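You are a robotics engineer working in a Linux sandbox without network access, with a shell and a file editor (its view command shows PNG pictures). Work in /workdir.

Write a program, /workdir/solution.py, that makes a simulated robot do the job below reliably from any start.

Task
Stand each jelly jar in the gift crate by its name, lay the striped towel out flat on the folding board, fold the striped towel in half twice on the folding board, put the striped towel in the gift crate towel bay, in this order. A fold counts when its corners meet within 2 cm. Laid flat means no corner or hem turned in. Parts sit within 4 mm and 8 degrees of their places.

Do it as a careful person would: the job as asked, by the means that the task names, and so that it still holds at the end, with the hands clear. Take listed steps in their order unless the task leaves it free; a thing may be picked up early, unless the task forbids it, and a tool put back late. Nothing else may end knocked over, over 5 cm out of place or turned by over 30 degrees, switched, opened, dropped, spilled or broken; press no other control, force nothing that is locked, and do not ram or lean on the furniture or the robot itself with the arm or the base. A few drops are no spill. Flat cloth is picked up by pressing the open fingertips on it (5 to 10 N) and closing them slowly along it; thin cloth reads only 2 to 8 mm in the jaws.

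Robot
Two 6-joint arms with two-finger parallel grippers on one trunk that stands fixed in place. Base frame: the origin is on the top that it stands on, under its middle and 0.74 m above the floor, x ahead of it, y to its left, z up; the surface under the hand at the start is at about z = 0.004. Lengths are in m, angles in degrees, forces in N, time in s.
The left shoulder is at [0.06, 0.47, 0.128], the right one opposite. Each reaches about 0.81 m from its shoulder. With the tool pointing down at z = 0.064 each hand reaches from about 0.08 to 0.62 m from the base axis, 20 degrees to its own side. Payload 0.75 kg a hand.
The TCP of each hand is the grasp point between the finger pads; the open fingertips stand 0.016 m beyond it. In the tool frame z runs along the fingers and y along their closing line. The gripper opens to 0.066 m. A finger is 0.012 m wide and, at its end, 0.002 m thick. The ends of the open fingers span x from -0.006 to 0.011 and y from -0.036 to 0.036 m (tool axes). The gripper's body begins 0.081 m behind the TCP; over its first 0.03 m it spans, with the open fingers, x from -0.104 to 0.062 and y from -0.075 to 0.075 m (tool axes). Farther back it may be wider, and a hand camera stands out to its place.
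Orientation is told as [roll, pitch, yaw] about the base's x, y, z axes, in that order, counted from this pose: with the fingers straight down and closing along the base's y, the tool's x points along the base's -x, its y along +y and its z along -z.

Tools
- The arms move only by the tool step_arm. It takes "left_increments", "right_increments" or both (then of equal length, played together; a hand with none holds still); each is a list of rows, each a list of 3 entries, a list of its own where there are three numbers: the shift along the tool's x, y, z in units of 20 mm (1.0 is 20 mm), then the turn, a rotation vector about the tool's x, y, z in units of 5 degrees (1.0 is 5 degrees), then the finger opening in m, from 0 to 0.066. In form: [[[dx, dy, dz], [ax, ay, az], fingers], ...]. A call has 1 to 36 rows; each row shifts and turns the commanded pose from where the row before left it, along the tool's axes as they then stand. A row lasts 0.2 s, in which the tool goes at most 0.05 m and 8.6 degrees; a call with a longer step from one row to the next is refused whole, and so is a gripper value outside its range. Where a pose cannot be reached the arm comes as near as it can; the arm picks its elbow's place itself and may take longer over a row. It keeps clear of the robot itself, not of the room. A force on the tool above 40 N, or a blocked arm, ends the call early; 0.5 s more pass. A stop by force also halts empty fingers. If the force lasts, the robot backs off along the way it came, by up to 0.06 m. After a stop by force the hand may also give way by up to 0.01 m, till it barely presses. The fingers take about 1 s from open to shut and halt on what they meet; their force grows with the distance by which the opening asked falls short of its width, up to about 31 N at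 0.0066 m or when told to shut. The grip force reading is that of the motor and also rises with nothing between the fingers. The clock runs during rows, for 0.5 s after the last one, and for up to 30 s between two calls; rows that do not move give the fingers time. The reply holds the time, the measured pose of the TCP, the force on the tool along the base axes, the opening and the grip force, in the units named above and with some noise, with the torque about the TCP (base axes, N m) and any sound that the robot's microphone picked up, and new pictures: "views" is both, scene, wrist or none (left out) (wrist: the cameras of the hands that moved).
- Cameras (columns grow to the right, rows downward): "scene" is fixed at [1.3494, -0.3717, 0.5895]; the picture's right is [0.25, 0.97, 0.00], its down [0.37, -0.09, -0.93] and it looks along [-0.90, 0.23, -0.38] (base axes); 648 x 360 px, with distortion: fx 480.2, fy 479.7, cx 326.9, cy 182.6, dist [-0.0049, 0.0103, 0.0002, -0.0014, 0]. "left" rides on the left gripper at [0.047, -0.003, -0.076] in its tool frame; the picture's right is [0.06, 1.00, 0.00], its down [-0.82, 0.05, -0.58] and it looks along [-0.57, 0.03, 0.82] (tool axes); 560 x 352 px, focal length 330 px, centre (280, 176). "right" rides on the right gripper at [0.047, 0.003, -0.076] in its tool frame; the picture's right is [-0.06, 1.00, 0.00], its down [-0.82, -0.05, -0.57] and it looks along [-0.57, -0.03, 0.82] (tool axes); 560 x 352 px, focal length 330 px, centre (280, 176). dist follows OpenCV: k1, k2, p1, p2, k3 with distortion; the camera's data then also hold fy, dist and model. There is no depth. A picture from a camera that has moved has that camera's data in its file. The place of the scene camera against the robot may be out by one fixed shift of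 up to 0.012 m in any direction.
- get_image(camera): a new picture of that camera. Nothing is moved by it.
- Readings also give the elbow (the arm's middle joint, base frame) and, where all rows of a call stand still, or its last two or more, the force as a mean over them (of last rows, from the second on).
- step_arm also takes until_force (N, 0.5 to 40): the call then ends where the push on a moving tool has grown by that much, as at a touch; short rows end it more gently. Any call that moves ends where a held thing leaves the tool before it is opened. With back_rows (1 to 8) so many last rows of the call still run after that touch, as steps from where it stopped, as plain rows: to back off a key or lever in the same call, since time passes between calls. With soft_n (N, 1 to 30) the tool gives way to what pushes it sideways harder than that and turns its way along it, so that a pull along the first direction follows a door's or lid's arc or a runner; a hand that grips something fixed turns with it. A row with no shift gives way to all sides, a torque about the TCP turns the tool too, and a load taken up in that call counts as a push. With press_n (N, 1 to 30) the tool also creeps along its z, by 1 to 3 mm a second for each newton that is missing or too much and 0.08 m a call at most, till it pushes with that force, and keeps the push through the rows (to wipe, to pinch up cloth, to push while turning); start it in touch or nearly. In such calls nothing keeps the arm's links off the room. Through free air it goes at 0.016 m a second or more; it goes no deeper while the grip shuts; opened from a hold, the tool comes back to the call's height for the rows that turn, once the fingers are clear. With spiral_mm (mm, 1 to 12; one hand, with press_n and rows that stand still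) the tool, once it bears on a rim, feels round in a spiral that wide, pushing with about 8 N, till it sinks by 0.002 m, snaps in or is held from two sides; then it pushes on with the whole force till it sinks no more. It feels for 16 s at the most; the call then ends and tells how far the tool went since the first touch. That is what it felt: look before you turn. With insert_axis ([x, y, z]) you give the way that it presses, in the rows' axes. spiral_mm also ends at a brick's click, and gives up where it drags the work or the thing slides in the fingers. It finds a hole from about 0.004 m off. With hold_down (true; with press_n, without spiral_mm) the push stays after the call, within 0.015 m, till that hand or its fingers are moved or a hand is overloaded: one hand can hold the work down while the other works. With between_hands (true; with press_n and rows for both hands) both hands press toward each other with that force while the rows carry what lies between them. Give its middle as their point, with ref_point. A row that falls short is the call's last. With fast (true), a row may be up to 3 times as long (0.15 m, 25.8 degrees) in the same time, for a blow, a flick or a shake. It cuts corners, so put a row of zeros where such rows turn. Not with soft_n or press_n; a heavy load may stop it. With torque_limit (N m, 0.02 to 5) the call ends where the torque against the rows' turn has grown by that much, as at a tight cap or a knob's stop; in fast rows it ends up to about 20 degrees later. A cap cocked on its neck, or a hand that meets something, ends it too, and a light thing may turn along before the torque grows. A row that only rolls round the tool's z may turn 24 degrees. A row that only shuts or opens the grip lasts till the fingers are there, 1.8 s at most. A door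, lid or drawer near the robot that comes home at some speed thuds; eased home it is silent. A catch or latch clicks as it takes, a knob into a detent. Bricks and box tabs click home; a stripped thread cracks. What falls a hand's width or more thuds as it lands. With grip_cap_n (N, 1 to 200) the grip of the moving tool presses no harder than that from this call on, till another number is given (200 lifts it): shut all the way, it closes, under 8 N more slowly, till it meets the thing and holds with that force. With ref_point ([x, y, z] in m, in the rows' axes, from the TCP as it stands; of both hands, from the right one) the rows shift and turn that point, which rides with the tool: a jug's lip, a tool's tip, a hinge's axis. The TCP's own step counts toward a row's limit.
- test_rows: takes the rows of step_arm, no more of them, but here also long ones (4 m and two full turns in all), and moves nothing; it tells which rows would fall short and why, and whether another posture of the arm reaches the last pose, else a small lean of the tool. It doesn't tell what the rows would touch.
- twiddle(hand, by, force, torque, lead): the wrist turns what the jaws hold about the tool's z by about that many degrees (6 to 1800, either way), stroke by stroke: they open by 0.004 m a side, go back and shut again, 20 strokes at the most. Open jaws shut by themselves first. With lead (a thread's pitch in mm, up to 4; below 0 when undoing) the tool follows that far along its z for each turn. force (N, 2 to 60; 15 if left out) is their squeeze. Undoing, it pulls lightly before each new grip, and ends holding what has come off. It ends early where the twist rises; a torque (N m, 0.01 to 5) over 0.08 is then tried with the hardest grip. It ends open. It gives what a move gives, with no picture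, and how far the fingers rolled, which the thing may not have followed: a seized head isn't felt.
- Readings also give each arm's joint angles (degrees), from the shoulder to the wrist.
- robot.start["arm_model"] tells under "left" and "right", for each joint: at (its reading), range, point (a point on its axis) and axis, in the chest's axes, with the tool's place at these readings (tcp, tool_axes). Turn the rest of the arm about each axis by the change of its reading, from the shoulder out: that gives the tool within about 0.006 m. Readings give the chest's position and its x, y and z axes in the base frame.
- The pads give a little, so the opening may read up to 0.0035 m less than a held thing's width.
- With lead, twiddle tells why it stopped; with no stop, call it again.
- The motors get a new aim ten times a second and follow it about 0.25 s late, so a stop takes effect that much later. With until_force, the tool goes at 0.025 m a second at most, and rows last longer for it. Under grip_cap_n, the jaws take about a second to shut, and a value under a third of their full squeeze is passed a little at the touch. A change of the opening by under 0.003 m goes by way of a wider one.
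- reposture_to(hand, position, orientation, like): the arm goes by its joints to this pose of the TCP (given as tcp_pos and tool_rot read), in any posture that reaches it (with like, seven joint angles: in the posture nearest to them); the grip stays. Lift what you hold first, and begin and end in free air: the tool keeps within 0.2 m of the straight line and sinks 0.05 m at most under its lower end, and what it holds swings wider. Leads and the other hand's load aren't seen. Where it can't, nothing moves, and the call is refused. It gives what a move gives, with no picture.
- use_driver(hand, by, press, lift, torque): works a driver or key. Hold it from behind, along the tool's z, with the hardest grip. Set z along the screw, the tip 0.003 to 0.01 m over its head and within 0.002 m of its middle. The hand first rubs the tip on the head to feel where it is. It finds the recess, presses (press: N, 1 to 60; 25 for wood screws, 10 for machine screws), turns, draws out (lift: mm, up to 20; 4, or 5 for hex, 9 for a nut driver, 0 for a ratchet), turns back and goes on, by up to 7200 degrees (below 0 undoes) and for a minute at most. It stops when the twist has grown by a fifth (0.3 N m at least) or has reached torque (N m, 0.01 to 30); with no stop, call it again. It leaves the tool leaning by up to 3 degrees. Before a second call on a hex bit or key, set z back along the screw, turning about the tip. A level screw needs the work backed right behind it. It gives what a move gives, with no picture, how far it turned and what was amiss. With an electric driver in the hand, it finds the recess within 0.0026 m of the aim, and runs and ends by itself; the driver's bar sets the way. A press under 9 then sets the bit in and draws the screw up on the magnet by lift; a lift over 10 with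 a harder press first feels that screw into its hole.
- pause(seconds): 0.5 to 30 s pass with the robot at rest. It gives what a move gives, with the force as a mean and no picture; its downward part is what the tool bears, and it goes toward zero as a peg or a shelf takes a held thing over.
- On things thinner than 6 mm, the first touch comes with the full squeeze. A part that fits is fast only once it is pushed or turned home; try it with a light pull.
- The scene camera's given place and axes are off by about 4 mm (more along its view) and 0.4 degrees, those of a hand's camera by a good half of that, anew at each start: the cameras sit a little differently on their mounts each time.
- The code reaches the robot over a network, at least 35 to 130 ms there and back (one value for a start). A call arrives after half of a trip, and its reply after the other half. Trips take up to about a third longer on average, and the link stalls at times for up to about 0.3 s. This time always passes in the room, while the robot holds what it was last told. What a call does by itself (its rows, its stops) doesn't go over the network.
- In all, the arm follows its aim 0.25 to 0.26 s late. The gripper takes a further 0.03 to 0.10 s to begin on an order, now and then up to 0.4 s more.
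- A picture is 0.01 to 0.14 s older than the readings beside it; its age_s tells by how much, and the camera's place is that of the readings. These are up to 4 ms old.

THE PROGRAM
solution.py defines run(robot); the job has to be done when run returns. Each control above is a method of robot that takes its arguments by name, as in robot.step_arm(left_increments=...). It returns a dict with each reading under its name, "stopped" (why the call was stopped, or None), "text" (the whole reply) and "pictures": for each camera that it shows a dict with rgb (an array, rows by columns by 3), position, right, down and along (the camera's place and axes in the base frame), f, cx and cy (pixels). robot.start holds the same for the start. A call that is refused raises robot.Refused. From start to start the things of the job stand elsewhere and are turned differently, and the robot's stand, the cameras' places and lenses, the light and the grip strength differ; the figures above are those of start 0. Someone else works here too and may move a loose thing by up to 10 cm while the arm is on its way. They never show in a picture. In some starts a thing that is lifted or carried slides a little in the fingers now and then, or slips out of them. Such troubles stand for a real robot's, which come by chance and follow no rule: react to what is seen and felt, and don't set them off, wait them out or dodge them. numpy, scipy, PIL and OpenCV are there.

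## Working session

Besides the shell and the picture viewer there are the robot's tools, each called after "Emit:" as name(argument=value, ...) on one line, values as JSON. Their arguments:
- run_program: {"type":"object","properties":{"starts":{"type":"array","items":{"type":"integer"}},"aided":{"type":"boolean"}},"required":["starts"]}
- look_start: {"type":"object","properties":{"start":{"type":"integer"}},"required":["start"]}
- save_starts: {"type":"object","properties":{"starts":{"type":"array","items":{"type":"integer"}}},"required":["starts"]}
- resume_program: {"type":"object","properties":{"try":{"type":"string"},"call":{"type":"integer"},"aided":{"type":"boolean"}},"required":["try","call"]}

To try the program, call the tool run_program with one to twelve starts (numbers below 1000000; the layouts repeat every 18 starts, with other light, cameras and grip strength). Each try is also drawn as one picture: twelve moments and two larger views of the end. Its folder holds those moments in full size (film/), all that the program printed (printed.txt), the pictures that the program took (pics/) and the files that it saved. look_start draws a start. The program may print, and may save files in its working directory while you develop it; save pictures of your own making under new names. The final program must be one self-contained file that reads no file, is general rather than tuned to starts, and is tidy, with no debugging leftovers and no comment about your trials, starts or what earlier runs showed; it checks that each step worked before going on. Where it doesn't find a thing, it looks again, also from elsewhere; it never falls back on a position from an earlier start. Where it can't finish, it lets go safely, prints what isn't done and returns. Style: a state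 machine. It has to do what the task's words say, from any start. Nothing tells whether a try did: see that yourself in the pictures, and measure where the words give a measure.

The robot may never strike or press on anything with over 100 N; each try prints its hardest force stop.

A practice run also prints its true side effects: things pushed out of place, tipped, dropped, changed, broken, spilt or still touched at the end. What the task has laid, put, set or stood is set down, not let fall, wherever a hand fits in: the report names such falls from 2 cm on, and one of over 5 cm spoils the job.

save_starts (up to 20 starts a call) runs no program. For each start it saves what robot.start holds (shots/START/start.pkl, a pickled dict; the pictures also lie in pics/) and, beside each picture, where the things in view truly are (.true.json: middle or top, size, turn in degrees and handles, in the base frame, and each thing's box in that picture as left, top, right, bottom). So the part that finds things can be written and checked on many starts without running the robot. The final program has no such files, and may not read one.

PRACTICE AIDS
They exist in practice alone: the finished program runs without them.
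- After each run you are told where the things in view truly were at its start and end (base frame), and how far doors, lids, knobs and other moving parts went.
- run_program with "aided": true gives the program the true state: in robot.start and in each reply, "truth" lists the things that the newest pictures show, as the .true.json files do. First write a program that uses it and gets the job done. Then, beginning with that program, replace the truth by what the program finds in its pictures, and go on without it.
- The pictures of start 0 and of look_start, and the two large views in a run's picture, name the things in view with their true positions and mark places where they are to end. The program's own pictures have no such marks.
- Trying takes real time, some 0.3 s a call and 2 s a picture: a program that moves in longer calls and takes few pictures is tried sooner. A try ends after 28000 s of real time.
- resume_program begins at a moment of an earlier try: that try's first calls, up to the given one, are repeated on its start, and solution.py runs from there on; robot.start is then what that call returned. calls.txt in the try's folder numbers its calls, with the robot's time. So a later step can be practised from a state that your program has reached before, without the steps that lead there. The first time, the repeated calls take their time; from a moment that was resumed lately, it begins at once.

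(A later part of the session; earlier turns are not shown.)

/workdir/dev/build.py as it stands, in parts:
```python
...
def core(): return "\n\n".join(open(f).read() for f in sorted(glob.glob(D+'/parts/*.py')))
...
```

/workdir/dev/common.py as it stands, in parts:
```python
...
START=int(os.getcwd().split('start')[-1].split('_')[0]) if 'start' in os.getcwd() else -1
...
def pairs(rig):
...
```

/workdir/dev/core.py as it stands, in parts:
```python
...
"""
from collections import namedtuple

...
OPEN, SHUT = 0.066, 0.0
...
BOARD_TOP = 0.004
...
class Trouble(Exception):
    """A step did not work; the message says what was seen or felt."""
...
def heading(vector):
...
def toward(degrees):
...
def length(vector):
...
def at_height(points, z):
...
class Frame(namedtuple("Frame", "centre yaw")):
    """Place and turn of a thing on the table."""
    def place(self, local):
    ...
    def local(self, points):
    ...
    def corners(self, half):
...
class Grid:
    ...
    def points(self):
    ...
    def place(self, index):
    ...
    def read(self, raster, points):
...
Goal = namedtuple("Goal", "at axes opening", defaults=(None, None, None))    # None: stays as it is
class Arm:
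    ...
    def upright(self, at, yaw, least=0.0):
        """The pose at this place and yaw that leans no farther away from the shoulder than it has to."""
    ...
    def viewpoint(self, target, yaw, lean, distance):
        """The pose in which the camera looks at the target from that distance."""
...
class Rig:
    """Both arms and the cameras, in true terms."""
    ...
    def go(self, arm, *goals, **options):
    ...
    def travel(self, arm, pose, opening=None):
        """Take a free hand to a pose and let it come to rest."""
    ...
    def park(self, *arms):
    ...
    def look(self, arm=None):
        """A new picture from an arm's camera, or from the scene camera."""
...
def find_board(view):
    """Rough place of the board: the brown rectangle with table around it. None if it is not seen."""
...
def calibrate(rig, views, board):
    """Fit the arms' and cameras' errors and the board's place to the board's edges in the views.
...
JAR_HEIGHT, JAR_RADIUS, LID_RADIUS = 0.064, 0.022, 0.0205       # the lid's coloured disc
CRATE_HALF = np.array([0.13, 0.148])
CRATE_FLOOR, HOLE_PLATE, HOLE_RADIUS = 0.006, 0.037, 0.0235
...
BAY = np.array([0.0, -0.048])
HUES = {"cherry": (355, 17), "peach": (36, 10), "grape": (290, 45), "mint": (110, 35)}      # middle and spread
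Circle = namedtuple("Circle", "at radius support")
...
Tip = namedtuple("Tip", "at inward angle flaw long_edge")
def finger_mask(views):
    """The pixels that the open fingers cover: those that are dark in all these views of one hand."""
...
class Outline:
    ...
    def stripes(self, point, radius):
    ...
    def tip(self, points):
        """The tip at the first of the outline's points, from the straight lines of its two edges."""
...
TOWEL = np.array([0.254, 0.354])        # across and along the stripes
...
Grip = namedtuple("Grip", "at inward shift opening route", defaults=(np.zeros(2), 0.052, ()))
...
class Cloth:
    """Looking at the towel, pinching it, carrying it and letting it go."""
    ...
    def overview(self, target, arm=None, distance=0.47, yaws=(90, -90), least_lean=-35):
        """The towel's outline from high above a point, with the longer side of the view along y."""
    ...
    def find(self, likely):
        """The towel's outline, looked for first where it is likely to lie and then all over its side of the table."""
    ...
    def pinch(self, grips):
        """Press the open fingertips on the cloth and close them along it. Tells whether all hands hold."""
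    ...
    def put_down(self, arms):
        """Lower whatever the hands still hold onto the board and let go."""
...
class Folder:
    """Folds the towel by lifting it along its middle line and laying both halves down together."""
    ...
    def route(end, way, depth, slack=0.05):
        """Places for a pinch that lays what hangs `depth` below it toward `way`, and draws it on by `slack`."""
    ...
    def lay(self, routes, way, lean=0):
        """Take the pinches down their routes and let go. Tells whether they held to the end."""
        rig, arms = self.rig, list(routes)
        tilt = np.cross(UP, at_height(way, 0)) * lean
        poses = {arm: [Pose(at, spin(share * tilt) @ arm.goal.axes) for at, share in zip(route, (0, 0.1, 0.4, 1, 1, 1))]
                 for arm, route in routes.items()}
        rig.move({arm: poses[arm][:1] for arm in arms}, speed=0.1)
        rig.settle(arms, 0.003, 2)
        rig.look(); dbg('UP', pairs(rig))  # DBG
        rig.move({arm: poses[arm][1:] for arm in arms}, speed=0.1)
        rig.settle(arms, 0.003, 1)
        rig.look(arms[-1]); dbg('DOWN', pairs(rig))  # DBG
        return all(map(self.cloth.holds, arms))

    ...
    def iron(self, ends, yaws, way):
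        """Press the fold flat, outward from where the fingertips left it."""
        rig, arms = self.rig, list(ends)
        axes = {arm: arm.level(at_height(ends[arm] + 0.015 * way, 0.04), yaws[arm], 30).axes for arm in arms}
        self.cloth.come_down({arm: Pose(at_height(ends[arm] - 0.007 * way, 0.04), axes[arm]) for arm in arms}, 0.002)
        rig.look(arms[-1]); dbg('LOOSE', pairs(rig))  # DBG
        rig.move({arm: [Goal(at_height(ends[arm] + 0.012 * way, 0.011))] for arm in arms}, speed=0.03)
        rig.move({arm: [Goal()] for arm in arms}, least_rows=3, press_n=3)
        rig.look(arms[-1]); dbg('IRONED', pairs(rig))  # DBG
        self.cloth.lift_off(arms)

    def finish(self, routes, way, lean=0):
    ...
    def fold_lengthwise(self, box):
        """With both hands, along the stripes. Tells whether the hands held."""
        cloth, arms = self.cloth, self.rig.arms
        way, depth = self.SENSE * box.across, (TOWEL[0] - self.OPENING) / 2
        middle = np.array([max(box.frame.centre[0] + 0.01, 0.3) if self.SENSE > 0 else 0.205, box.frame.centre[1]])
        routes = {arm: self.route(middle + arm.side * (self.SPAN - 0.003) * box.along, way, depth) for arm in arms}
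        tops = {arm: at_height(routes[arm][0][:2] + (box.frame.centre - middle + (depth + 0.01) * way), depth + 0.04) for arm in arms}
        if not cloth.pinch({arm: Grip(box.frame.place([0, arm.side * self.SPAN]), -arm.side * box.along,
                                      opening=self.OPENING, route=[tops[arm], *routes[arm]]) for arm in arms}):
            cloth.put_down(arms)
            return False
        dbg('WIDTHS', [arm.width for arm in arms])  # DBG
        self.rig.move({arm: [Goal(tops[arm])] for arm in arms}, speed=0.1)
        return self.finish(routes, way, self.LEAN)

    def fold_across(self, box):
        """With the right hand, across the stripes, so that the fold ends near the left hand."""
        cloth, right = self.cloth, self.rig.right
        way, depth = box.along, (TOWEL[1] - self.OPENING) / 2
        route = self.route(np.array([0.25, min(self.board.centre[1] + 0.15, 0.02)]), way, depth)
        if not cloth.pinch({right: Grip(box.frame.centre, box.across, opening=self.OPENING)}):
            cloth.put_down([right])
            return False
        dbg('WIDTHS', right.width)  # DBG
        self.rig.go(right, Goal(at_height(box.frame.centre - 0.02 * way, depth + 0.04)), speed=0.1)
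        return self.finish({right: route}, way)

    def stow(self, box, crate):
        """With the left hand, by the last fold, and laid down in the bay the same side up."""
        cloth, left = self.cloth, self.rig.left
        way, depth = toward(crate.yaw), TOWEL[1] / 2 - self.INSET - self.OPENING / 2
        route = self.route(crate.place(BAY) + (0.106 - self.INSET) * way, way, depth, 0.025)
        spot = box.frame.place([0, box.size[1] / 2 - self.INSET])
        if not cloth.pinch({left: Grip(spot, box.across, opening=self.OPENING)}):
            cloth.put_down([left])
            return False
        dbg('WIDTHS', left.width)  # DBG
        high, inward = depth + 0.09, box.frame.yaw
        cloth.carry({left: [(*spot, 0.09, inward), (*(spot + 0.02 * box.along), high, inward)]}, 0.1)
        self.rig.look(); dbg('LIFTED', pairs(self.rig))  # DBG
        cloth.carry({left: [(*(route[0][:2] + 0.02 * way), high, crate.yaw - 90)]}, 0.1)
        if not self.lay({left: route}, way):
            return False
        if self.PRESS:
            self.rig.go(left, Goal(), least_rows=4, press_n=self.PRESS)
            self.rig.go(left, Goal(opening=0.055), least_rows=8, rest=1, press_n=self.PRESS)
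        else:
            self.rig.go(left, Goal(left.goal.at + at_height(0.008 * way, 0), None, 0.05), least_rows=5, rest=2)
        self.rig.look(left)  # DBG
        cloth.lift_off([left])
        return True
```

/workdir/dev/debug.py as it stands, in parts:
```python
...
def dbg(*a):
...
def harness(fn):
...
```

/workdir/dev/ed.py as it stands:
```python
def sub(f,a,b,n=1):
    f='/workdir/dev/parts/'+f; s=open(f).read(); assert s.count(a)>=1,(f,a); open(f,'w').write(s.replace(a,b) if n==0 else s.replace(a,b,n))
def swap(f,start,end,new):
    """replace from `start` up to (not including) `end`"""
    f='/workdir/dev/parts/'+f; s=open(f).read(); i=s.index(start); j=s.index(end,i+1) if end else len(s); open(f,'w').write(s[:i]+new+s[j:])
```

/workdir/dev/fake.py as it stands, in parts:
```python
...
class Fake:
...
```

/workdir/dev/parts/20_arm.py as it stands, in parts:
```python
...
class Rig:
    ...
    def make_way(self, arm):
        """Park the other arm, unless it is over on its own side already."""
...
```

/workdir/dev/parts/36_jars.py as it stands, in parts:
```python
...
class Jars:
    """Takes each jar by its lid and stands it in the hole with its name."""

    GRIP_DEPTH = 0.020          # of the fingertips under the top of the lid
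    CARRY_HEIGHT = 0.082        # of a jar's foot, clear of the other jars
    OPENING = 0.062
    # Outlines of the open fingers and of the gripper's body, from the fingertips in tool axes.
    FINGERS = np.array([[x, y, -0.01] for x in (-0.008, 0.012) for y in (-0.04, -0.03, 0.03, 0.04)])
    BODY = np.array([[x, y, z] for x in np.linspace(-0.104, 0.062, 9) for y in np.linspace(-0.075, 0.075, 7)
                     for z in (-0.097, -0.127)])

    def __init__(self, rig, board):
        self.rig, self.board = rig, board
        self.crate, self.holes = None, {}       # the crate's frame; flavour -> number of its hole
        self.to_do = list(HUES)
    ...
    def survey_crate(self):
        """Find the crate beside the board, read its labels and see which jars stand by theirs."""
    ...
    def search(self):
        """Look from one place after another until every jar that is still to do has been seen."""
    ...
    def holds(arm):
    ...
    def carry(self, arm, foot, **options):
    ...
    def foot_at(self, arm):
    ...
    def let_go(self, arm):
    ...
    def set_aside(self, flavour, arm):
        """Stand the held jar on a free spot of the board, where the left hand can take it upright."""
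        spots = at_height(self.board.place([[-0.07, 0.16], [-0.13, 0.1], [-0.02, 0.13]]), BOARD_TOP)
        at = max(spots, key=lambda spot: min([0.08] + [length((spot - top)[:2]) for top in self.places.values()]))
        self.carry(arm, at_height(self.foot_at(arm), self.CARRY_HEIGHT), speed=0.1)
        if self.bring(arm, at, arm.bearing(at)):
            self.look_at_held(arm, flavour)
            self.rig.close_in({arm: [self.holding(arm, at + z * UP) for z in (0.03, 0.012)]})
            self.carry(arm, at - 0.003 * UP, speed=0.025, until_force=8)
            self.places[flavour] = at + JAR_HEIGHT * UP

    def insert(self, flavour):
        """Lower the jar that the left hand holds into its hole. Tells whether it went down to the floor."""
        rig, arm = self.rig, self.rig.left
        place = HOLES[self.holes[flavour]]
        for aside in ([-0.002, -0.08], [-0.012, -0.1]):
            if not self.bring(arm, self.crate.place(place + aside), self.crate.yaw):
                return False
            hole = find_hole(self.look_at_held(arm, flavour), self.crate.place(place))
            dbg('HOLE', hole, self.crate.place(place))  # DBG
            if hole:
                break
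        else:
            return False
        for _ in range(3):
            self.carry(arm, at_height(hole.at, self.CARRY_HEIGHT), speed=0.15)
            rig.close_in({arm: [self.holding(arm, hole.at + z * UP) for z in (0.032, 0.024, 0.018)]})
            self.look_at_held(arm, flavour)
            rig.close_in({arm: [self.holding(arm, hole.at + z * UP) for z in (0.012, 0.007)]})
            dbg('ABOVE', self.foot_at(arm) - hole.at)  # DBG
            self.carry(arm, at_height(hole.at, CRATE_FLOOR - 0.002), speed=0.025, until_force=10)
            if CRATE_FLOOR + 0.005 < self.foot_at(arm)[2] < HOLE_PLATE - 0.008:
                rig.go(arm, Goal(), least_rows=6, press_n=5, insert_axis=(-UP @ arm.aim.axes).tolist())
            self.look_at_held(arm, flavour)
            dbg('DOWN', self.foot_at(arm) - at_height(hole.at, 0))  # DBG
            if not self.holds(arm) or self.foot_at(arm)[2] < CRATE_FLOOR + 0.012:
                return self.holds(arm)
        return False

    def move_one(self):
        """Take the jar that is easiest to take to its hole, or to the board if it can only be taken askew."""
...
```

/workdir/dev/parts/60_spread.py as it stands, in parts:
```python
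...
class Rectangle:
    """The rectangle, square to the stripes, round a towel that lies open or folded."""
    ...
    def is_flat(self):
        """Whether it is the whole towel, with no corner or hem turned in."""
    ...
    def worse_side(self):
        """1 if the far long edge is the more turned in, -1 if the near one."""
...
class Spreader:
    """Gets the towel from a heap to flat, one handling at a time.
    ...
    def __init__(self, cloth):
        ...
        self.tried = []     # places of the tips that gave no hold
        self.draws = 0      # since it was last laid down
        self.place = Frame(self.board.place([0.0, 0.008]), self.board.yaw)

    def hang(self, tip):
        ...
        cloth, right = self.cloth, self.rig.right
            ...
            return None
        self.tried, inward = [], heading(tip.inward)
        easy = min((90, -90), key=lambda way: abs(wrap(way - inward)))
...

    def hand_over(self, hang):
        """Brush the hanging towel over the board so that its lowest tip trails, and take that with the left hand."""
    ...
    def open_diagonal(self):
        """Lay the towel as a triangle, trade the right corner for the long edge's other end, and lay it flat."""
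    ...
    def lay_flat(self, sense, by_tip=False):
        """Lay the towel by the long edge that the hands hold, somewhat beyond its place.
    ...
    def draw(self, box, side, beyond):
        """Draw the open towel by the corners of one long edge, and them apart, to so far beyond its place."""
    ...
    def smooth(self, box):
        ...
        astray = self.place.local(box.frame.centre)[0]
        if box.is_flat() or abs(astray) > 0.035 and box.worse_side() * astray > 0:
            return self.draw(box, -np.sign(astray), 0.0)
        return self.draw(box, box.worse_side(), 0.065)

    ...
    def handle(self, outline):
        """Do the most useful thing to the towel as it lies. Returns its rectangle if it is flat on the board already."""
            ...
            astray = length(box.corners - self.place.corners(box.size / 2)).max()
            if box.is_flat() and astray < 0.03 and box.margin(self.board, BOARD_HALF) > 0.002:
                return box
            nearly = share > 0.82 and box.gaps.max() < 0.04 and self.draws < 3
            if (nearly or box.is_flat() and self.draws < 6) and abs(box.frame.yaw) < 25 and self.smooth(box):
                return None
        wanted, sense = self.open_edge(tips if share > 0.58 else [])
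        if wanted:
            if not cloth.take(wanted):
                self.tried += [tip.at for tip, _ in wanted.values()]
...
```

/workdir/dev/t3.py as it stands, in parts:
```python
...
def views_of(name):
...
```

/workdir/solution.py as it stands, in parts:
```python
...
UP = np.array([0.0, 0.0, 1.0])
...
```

```bash
cd /workdir/dev; python - <<'EOF'
from ed import *
sub('60_spread.py','''        if box.is_flat() or abs(astray) > 0.035 and box.worse_side() * astray > 0:
''','''        if abs(astray) > 0.02 if box.is_flat() else box.worse_side() * astray > 0.035:
''')
sub('60_spread.py','''        self.draws = 0      # since it was last laid down
''','''        self.draws = 0      # since it was last laid down
        self.relays = 0     # since it was last hung up
''')
sub('60_spread.py','''> 0.002:
                return box
''','''> 0.002:
                self.draws = self.relays = 0
                return box
''')
sub('60_spread.py','''tips if share > 0.58 else [])
        if wanted:
''','''tips if share > 0.62 and self.relays < 2 else [])
        if wanted:
            self.relays += 1
''')
sub('60_spread.py','self.tried, inward = [], heading(tip.inward)','self.tried, self.relays, inward = [], 0, heading(tip.inward)')
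sub('70_fold.py','''    OPENING = 0.06
''','''    OPENING, FORCE = 0.056, 13
''')
sub('70_fold.py','for arm in arms}, 0.002)','for arm in arms}, 0.002, (0.012, 0.0))')
sub('70_fold.py','*routes[arm]]) for arm in arms}):','*routes[arm]]) for arm in arms}, self.FORCE):')
sub('70_fold.py','box.across, opening=self.OPENING)}):','box.across, opening=self.OPENING)}, self.FORCE):',0)
sub('70_fold.py',"        dbg('WIDTHS', [arm.width for arm in arms])  # DBG\n","        [self.rig.look(arm) for arm in arms]; dbg('WIDTHS', [arm.width for arm in arms], pairs(self.rig))  # DBG\n")
sub('70_fold.py',"        dbg('WIDTHS', right.width)  # DBG\n","        self.rig.look(right); dbg('WIDTHS', right.width, pairs(self.rig))  # DBG\n")
sub('70_fold.py',"        dbg('WIDTHS', left.width)  # DBG\n","        self.rig.look(left); dbg('WIDTHS', left.width, pairs(self.rig))  # DBG\n")
sub('70_fold.py',"        rig.look(arms[-1]); dbg('LOOSE', pairs(rig))  # DBG\n","        rig.look(); dbg('LOOSE', pairs(rig))  # DBG\n")
sub('70_fold.py',"        rig.look(arms[-1]); dbg('IRONED', pairs(rig))  # DBG\n","")
sub('70_fold.py',"rig.look(arms[-1]); dbg('DOWN'","rig.look(); dbg('DOWN'")
open('parts/70_fold.py','a').write('''
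    def take_out(self, outline, crate):
        """Lift the towel out of the crate and put it on the board. Tells whether the hand held."""
        cloth, left = self.cloth, self.rig.left
        spot = outline.points[length(outline.points - crate.place(BAY)).argmin()]
        held = cloth.pinch({left: Grip(spot, toward(-90))})
        x, y = self.board.place([-0.03, 0.1])
        held = held and cloth.carry({left: [(*spot, 0.3, -90), (x, y - 0.06, 0.27, -90), (x, y, 0.1, -90)]}, 0.15)
        cloth.put_down([left])
        return held
''')
EOF
cat > parts/80_job.py <<'EOF'
# ---------------------------------------------------------------- the job

class Job:
    """The state machine. Each state does one thing, checks what came of it and names the next state."""

    # How often each state may be entered, and what is still not done in it.
    STEPS = ("stand the jars in the crate", "lay the towel flat", "fold the towel twice", "put the towel in the bay")
    STATES = {"survey": (3, 0), "jars": (24, 0), "spread": (80, 1), "fold_lengthwise": (12, 2), "fold_across": (9, 2),
              "stow": (7, 3), "take_out": (8, 1), "check": (4, 3)}

    def __init__(self, robot):
        self.rig = Rig(robot)
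        self.board = self.jar_work = self.cloth = self.spreader = self.folder = None
        self.likely = None      # where to look for the towel first
        self.box = None         # the rectangle round the towel, flat or folded

    def survey(self):
        """Find the board, and calibrate both arms on it."""
        rig = self.rig
        for arm in rig.arms:
            rig.park(arm)
        views = [rig.look()]
        board = find_board(views[0]) or find_board(rig.look(rig.right))
        if board is None:
            raise Trouble("the folding board is not seen")
        plans = {rig.left: [(-105, 0, 0.35, 0.1), (-75, 15, 0.35, 0), (-60, 0, 0.42, 0.1)],
                 rig.right: [(-15, -25, 0.35, 0), (90, 15, 0.35, -0.05), (150, -35, 0.35, -0.05)]}
        for arm, plan in plans.items():
            rig.make_way(arm)
            for yaw, lean, distance, aside in plan:
                rig.travel(arm, arm.viewpoint(at_height(board.place([0, aside]), BOARD_TOP), yaw, lean, distance))
                views.append(rig.look(arm))
            arm.fingers = finger_mask(views[-len(plan):])
        self.board, agreeing = calibrate(rig, views, board)
        dbg('board', self.board, agreeing)  # DBG
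        if np.median(agreeing) < 40:
            raise Trouble("the board's edges are not seen clearly")
        self.jar_work, self.cloth = Jars(rig, self.board), Cloth(rig, self.board)
        self.spreader, self.folder = Spreader(self.cloth), Folder(self.cloth)
        self.likely = self.board.place([0.05, -0.29])
        return "jars"

    def jars(self):
        """Stand one more jar in the crate."""
        work = self.jar_work
        if work.crate is None:
            work.survey_crate()
        if work.to_do:
            work.search()
            work.move_one()
        return "jars" if work.to_do else "spread"

    def spread(self):
        """Handle the towel once, unless it is seen to lie flat on the board."""
        outline = self.cloth.find(self.likely)
        self.likely = self.board.centre
        self.box = self.spreader.handle(outline)
        return "fold_lengthwise" if self.box else "spread"

    def measure(self, outline, size):
        """Keep the folded towel's rectangle. Tells whether it has this size, with no layer standing out."""
        self.box = Rectangle(outline) if outline.area > 0.012 else None
        dbg('RESULT', size, pairs(self.rig), self.box and ('| size', self.box.size, 'gaps', self.box.gaps.round(3), 'dent %.3f' % self.box.dents.max(), self.box.frame))  # DBG
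        return bool(self.box) and (abs(self.box.size - size) < self.TOLERANCE).all()

    TOLERANCE = 0.022

    def fold_lengthwise(self):
        if not self.folder.fold_lengthwise(self.box):
            return "spread"
        self.rig.make_way(self.rig.right)
        outline = self.cloth.overview(self.board.place([-0.03, 0.01]))
        return "fold_across" if self.measure(outline, TOWEL / [2, 1]) else "spread"

    def fold_across(self):
        end = self.folder.fold_across(self.box)
        if end is None:
            return "spread"
        outline = self.cloth.overview(end - [0, 0.06], distance=0.34)
        return "stow" if self.measure(outline, TOWEL / 2) else "spread"

    def stow(self):
        self.rig.make_way(self.rig.left)
        return "check" if self.folder.stow(self.box, self.jar_work.crate) else "take_out"

    def in_bay(self):
        return self.cloth.overview(self.jar_work.crate.place(BAY), self.rig.left, 0.34, (-90,))

    def take_out(self):
        """Bring a towel that does not lie well in the bay back to the board."""
        outline, crate = self.in_bay(), self.jar_work.crate
        if (abs(crate.local(outline.points)) < CRATE_HALF).all(axis=1).sum() < 300:
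            return "spread"
        self.folder.take_out(outline, crate)
        return "take_out"

    def check(self):
        """See that the towel lies folded in its bay and that all jars still stand."""
        if not self.measure(self.in_bay(), TOWEL[::-1] / 2):
            return "take_out"
        self.jar_work.survey_crate()
        return "jars" if self.jar_work.to_do else "done"

    def free_hands(self):
        """Set down whatever is held, and take the hands out of the way."""
        for arm in self.rig.arms:
            if self.jar_work and self.jar_work.holds(arm):
                self.jar_work.set_down(arm)
        if self.cloth:
            self.cloth.put_down(self.rig.arms)
        for arm in sorted(self.rig.arms, key=lambda arm: -arm.side * arm.goal.at[1]):
            self.rig.go(arm, Goal(at_height(arm.goal.at, max(arm.goal.at[2], 0.12))))
            self.rig.park(arm)


def run(robot):
    job, state, entered = Job(robot), "survey", Counter()
    while state != "done":
        most, step = job.STATES[state]
        entered[state] += 1
        if entered[state] > most:
            print("Giving up. Not done:", "; ".join(job.STEPS[step:]))
            break
        try:
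            dbg('STATE', state, robot.t)  # DBG
            if job.stop(state): break  # DBG
            state = getattr(job, state)()
        except (Trouble, robot.Refused) as trouble:
            print(f"Trouble in {state}: {trouble}")
            dbg(_tb.format_exc())  # DBG
            job.free_hands()
            state = state if state in ("survey", "jars", "take_out") else "take_out" if step == 3 else "spread"
    job.free_hands()
EOF
python - <<'EOF'
from ed import *
sub('00_head.py','from collections import namedtuple','from collections import Counter, namedtuple')
sub('36_jars.py','''    def insert(self''','''    def set_down(self, arm):
        """Lower the held jar where it is until it touches, and let go."""
        self.carry(arm, at_height(self.foot_at(arm), -0.003), speed=0.025, until_force=8)
        self.let_go(arm)
        self.lost.append(arm.goal.at)

    def insert(self''')
swap('70_fold.py','    def fold_across(','    def stow(','''    def fold_across(self, box):
        """With the right hand, across the stripes. Returns the fold's place, near the left hand, or None."""
        cloth, right = self.cloth, self.rig.right
        way, depth = box.along, (TOWEL[1] - self.OPENING) / 2
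        end = np.array([0.25, min(self.board.centre[1] + 0.15, 0.02)])
        if not cloth.pinch({right: Grip(box.frame.centre, box.across, opening=self.OPENING)}, self.FORCE):
            cloth.put_down([right])
            return None
        self.rig.look(right); dbg('WIDTHS', right.width, pairs(self.rig))  # DBG
        self.rig.go(right, Goal(at_height(box.frame.centre - 0.02 * way, depth + 0.04)), speed=0.1)
        return end if self.finish({right: self.route(end, way, depth)}, way) else None

''')
EOF
cat > e10.py <<'EOF'
exec(open('/workdir/dev/common.py').read())
LIMIT=640
def stop(job,state):
    t=job.rig.robot.t
    if state=='jars' and not hasattr(job,'k'):
        k=job.k=START//18+START%18; F=job.folder
        F.SENSE,F.LEAN=((1,0),(-1,30))[k%2]; F.INSET=(0.028,0.052)[k//2%2]; F.PRESS=(None,4)[k%3==0]
        dbg('VARIANT',F.SENSE,F.INSET,F.PRESS)
    if state!=getattr(job,'last',None): print('%s@%d'%(state,t),end=' '); job.last=state
    return state in('spread','take_out') and t>LIMIT
Job.stop=stop
run=harness(run)
EOF
cat > t8.py <<'EOF'
import core,sys,types,traceback; from core import *; from fake import Fake
core.dbg=lambda *a:None; core.st=core.pairs=lambda r:''; core.TRUE=lambda *a:''
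def Box(c,size,yaw=0.):
    b=Rectangle.__new__(Rectangle); b.frame=Frame(np.array(c),yaw); b.size=np.array(size); b.across,b.along=toward(yaw),toward(yaw+90)
    b.tips=[Tip(p,0,0,0,0) for p in b.frame.corners(b.size/2)]; return b
for c in[(0.31,-0.145),(0.31,-0.195),(0.26,-0.195),(0.31,-0.045)]:
  for sense,lean in((1,0),(-1,30)):
    f=Fake(core); rig=Rig(f); L,R=rig.arms; board=Frame(np.array(c),0.); cloth=Cloth(rig,board); f.verbose='v' in sys.argv
    for a in rig.arms: a.fingers=np.zeros((352,560),bool); rig.park(a)
    F=Folder(cloth); F.SENSE,F.LEAN=sense,lean; S=Spreader(cloth); c=np.array(c); out=[]; crate=Frame(c+[0.035,0.385],0.)
    cloth.facing={L:0,R:0}; 
    for a in rig.arms: a.opening=SHUT
    out.append(S.lay_flat(sense)); t=f.t; out.append(S.draw(Box(c+[0.06*sense,0.01],TOWEL),-sense,0)); out.append(round(f.t-t)); out.append(S.draw(Box(c,TOWEL),sense,0.065))
    t=f.t; out.append(F.fold_lengthwise(Box(c+[0,0.008],TOWEL))); rig.park(L); out.append(round(f.t-t)); t=f.t
    out.append(F.fold_across(Box([0.29 if sense>0 else 0.24,c[1]+0.008],[0.127,0.354]))); rig.park(R); out.append(round(f.t-t)); t=f.t
    out.append(F.stow(Box([0.25,min(c[1]+0.15,0.02)+0.03-0.088],[0.127,0.177]),crate)); out.append(round(f.t-t))
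    out.append(F.take_out(types.SimpleNamespace(points=np.array([crate.place(BAY)])),crate))
    for h in(0.26,0.39):
        R.opening=SHUT; rig.go(R,Goal(*R.upright([0.29,-0.42,0.455],90),SHUT)); rig.park(L); cloth.facing={L:0,R:0}; S.hand_over(h)
    L.opening=SHUT; S.open_diagonal()
    if sense>0:
        J=Jars(rig,board); J.crate=crate; J.note=lambda v:None; J.lost=[np.array([0.0,0.11,0.064]),np.array([0.01,-0.09,0.064]),np.array([0.25,0.53,0.064])]; t=f.t; J.search(); out.append(round(f.t-t))
        J.holes=dict(zip(HUES,range(4))); f.shut=0.043; core.find_hole=lambda v,n:Circle(at_height(n,HOLE_PLATE),0,0); core.find_lid=lambda v,fl,n,w:Circle(np.array(n),LID_RADIUS,1) if w<0.05 else None
        J.places=dict(cherry=np.array([0,0.21,0.064]),peach=np.array([0.01,-0.09,0.064]),grape=np.array([0.25,crate.centre[1]+0.19,0.064]),mint=np.array([0,0.11,0.064])); n=0
        while J.to_do and n<9: J.move_one(); n+=1
        out+=[n,round(f.t-t)]
    print(c,sense,out)
EOF
python build.py; python t8.py 2>&1 | tail -40 | cut -c1-200
```

```text
!! right row 14 [0.24  0.015 0.126] [ 70.  59.  11.   0. 125.   0.]
!! right row 0 [0.24  0.015 0.114] [ 70.  57.  18.   0. 121.   0.]
!! right row 2 [0.243 0.023 0.102] [ 70.  61.  11.   0. 122.   0.]
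!! right row 3 [0.243 0.023 0.125] [ 70.  59.  11.   0. 124.   0.]
!! right row 0 [ 0.248 -0.012  0.135] [ 68.  43.  39.  -0. 111.   1.]
[ 0.31  -0.145] 1 [True, True, 8, True, True, 35, array([0.25 , 0.005]), 36, True, 30, True, 63, 5, 168]
[ 0.31  -0.145] -1 [True, True, 9, True, True, 34, array([0.25 , 0.005]), 36, True, 30, True]
[ 0.31  -0.195] 1 [True, True, 9, True, True, 35, array([ 0.25 , -0.045]), 36, True, 31, True, 63, 5, 167]
[ 0.31  -0.195] -1 [True, True, 9, True, True, 35, array([ 0.25 , -0.045]), 36, True, 31, True]
[ 0.26  -0.195] 1 [True, True, 8, True, True, 35, array([ 0.25 , -0.045]), 36, True, 31, True, 63, 5, 166]
[ 0.26  -0.195] -1 [True, True, 9, True, True, 35, array([ 0.25 , -0.045]), 36, True, 31, True]
!! right row 9 [0.143 0.059 0.126] [ 77.  59.  11.  12. 120.  48.]
!! right row 10 [0.162 0.07  0.126] [ 76.  59.  11.   9. 121.  38.]
!! right row 11 [0.182 0.082 0.126] [ 75.  60.  11.   7. 121.  28.]
!! right row 12 [0.201 0.093 0.126] [ 74.  61.  11.   5. 122.  19.]
!! right row 13 [0.221 0.104 0.126] [ 74.  61.  11.   2. 122.   9.]
!! right row 14 [0.24  0.115 0.126] [ 73.  62.  11.   0. 122.   0.]
!! right row 0 [0.24  0.115 0.114] [ 73.  62.  11.   0. 121.   0.]
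!! right row 1 [0.24  0.115 0.102] [ 73.  63.  11.   0. 120.   0.]
!! right row 2 [0.24  0.115 0.09 ] [ 73.  64.  11.   0. 119.   0.]
!! right row 3 [0.24  0.115 0.078] [ 73.  65.  11.   0. 118.   0.]
!! right row 0 [0.24  0.115 0.069] [ 73.  66.  11.   0. 118.   0.]
!! right row 1 [0.24  0.115 0.06 ] [ 73.  67.  11.   0. 117.   0.]
!! right row 0 [0.24  0.115 0.056] [ 73.  67.  11.   0. 117.   0.]
!! right row 1 [0.24  0.115 0.053] [ 73.  67.  11.   0. 116.   0.]
!! right row 2 [0.24  0.115 0.049] [ 73.  68.  11.   0. 116.   0.]
!! right row 3 [0.24  0.115 0.045] [ 73.  68.  11.   0. 116.   0.]
!! right row 0 [0.24  0.115 0.045] [ 73.  68.  11.   0. 116.   0.]
!! right row 1 [0.24  0.115 0.045] [ 73.  68.  11.   0. 116.   0.]
!! right row 0 [0.241 0.119 0.062] [ 73.  67.  11.   0. 117.   0.]
!! right row 1 [0.243 0.124 0.079] [ 73.  65.  11.   0. 118.   0.]
!! right row 2 [0.243 0.124 0.102] [ 73.  64.  11.   0. 120.   0.]
!! right row 3 [0.243 0.124 0.125] [ 73.  62.  11.   0. 122.   0.]
!! right row 0 [0.247 0.086 0.134] [ 72.  60.  11.  -0. 123.   2.]
!! right row 1 [0.251 0.049 0.143] [ 70.  58.  11.  -1. 123.   3.]
!! right row 2 [0.255 0.011 0.152] [ 68.  56.  11.  -1. 124.   4.]
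!! right row 3 [ 0.259 -0.026  0.161] [ 66.  37.  45.  -1. 109.   5.]
[ 0.31  -0.045] 1 [True, True, 8, True, True, 34, array([0.25, 0.02]), 37, True, 31, True, 63, 5, 169]
[ 0.31  -0.045] -1 [True, True, 8, True, True, 34, array([0.25, 0.02]), 37, True, 31, True]
```

```bash
cd /workdir/dev; python - <<'EOF'
from ed import *
sub('36_jars.py','''on a free spot of the board, where the left hand can take it upright."""
        spots = at_height(self.board.place([[-0.07, 0.16], [-0.13, 0.1], [-0.02, 0.13]]), BOARD_TOP)
''','''on a free spot between the arms, where the left hand can take it upright."""
        spots = at_height([[0.2, -0.025], [0.265, -0.018]], BOARD_TOP)
''')
sub('36_jars.py','self.carry(arm, at - 0.003 * UP, speed','self.carry(arm, at_height(at, -0.003), speed')
EOF
python build.py; python t8.py 2>&1 | tail -12 | cut -c1-200; python build.py e10.py; python -m pyflakes ../solution.py 2>&1 | head
```

```text
[ 0.31  -0.145] 1 [True, True, 8, True, True, 35, array([0.25 , 0.005]), 36, True, 30, True, 63, 5, 168]
[ 0.31  -0.145] -1 [True, True, 9, True, True, 34, array([0.25 , 0.005]), 36, True, 30, True]
[ 0.31  -0.195] 1 [True, True, 9, True, True, 35, array([ 0.25 , -0.045]), 36, True, 31, True, 63, 5, 167]
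[ 0.31  -0.195] -1 [True, True, 9, True, True, 35, array([ 0.25 , -0.045]), 36, True, 31, True]
[ 0.26  -0.195] 1 [True, True, 8, True, True, 35, array([ 0.25 , -0.045]), 36, True, 31, True, 63, 5, 166]
[ 0.26  -0.195] -1 [True, True, 9, True, True, 35, array([ 0.25 , -0.045]), 36, True, 31, True]
[ 0.31  -0.045] 1 [True, True, 8, True, True, 34, array([0.25, 0.02]), 37, True, 31, True, 63, 5, 170]
[ 0.31  -0.045] -1 [True, True, 8, True, True, 34, array([0.25, 0.02]), 37, True, 31, True]
1784 lines
python3.13: No module named pyflakes
```

```bash
cd /workdir/dev; cat > t9.py <<'EOF'
import core,sys,types,traceback; from t3 import *; from fake import Fake
core.dbg=lambda *a:print(*a) if a[0] in('RESULT','OPEN','CRATE') else 0; core.st=core.pairs=lambda r:''; core.TRUE=lambda *a:''
V=views_of('20_2'); f=Fake(core); job=Job(f); rig=job.rig; board=job.board=Frame(np.array([0.31,-0.195]),0.)
job.jar_work, job.cloth = Jars(rig, board), Cloth(rig, board); job.spreader, job.folder = Spreader(job.cloth), Folder(job.cloth); job.likely=board.centre
job.jar_work.crate=Frame(board.centre+[0.035,0.385],0.)
for a in rig.arms: a.fingers=np.zeros((352,560),bool); rig.park(a)
for p in (19,42,28,8,21):
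    job.cloth.view=lambda *a,p=p:V[p]; print(p,job.spread())
for s in('fold_lengthwise','fold_across','stow','check','take_out'):
    b=job.box; print(s,getattr(job,s)()); job.box=b
job.free_hands()
W=[w for w in views_of('12_2') if w.rec['where'].startswith('jars') and w.arm]
it=iter([W[1],W[4],W[2],W[3]]); J=job.jar_work; J.crate=None; J.look_down=lambda *a:next(it); J.survey_crate(); J.search(); print(J.to_do,J.places,J.holes)
EOF
python t9.py 2>&1 | tail -22 | cut -c1-220
```

```text
OPEN Frame(centre=array([ 0.25476365, -0.21055826]), yaw=np.float32(-3.5679016)) [0.24890188 0.34682633] [0.024 0.007 0.015 0.016] dent 0.018 -1.0 True 
19 spread
OPEN Frame(centre=array([ 0.3149579 , -0.19052931]), yaw=np.float32(-2.1064072)) [0.24574865 0.35404468] [0.003 0.009 0.021 0.003] dent 0.023 1.0 False 
42 spread
OPEN Frame(centre=array([ 0.31248981, -0.1890556 ]), yaw=np.float32(-1.0601959)) [0.24819942 0.35253254] [0.004 0.021 0.013 0.005] dent 0.024 1.0 False 
28 spread
8 spread
OPEN Frame(centre=array([ 0.29394111, -0.19915396]), yaw=np.float32(0.5272217)) [0.25353125 0.35023672] [0.006 0.003 0.009 0.008] dent 0.008 1.0 True 
21 fold_lengthwise
RESULT [0.127 0.354]  ('| size', array([0.25353125, 0.35023672]), 'gaps', array([0.006, 0.003, 0.009, 0.008]), 'dent 0.008', Frame(centre=array([ 0.29394111, -0.19915396]), yaw=np.float32(0.5272217)))
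fold_lengthwise spread
RESULT [0.127 0.177]  ('| size', array([0.25353125, 0.35023672]), 'gaps', array([0.006, 0.003, 0.009, 0.008]), 'dent 0.008', Frame(centre=array([ 0.29394111, -0.19915396]), yaw=np.float32(0.5272217)))
fold_across spread
stow check
RESULT [0.177 0.127]  ('| size', array([0.25396665, 0.18442603]), 'gaps', array([0.19 , 0.178, 0.007, 0.005]), 'dent 0.007', Frame(centre=array([ 0.29346541, -0.11605456]), yaw=np.float32(-0.46407318)))
check take_out
take_out spread
CRATE 0.5333067 Frame(centre=array([0.3475, 0.186 ]), yaw=0.0)
['cherry', 'peach', 'grape', 'mint'] {'cherry': array([0.15842501, 0.22148661, 0.064     ]), 'grape': array([0.2215771 , 0.39616917, 0.064     ]), 'peach': array([0.15126398, 0.11200221, 0.064     ]), 'mint': array([0.08
```

```bash
cd /workdir/dev; python - <<'EOF'
from ed import *
sub('80_job.py','TOWEL[::-1] / 2','TOWEL / 2')
EOF
python build.py e10.py
```

```text
1784 lines
```

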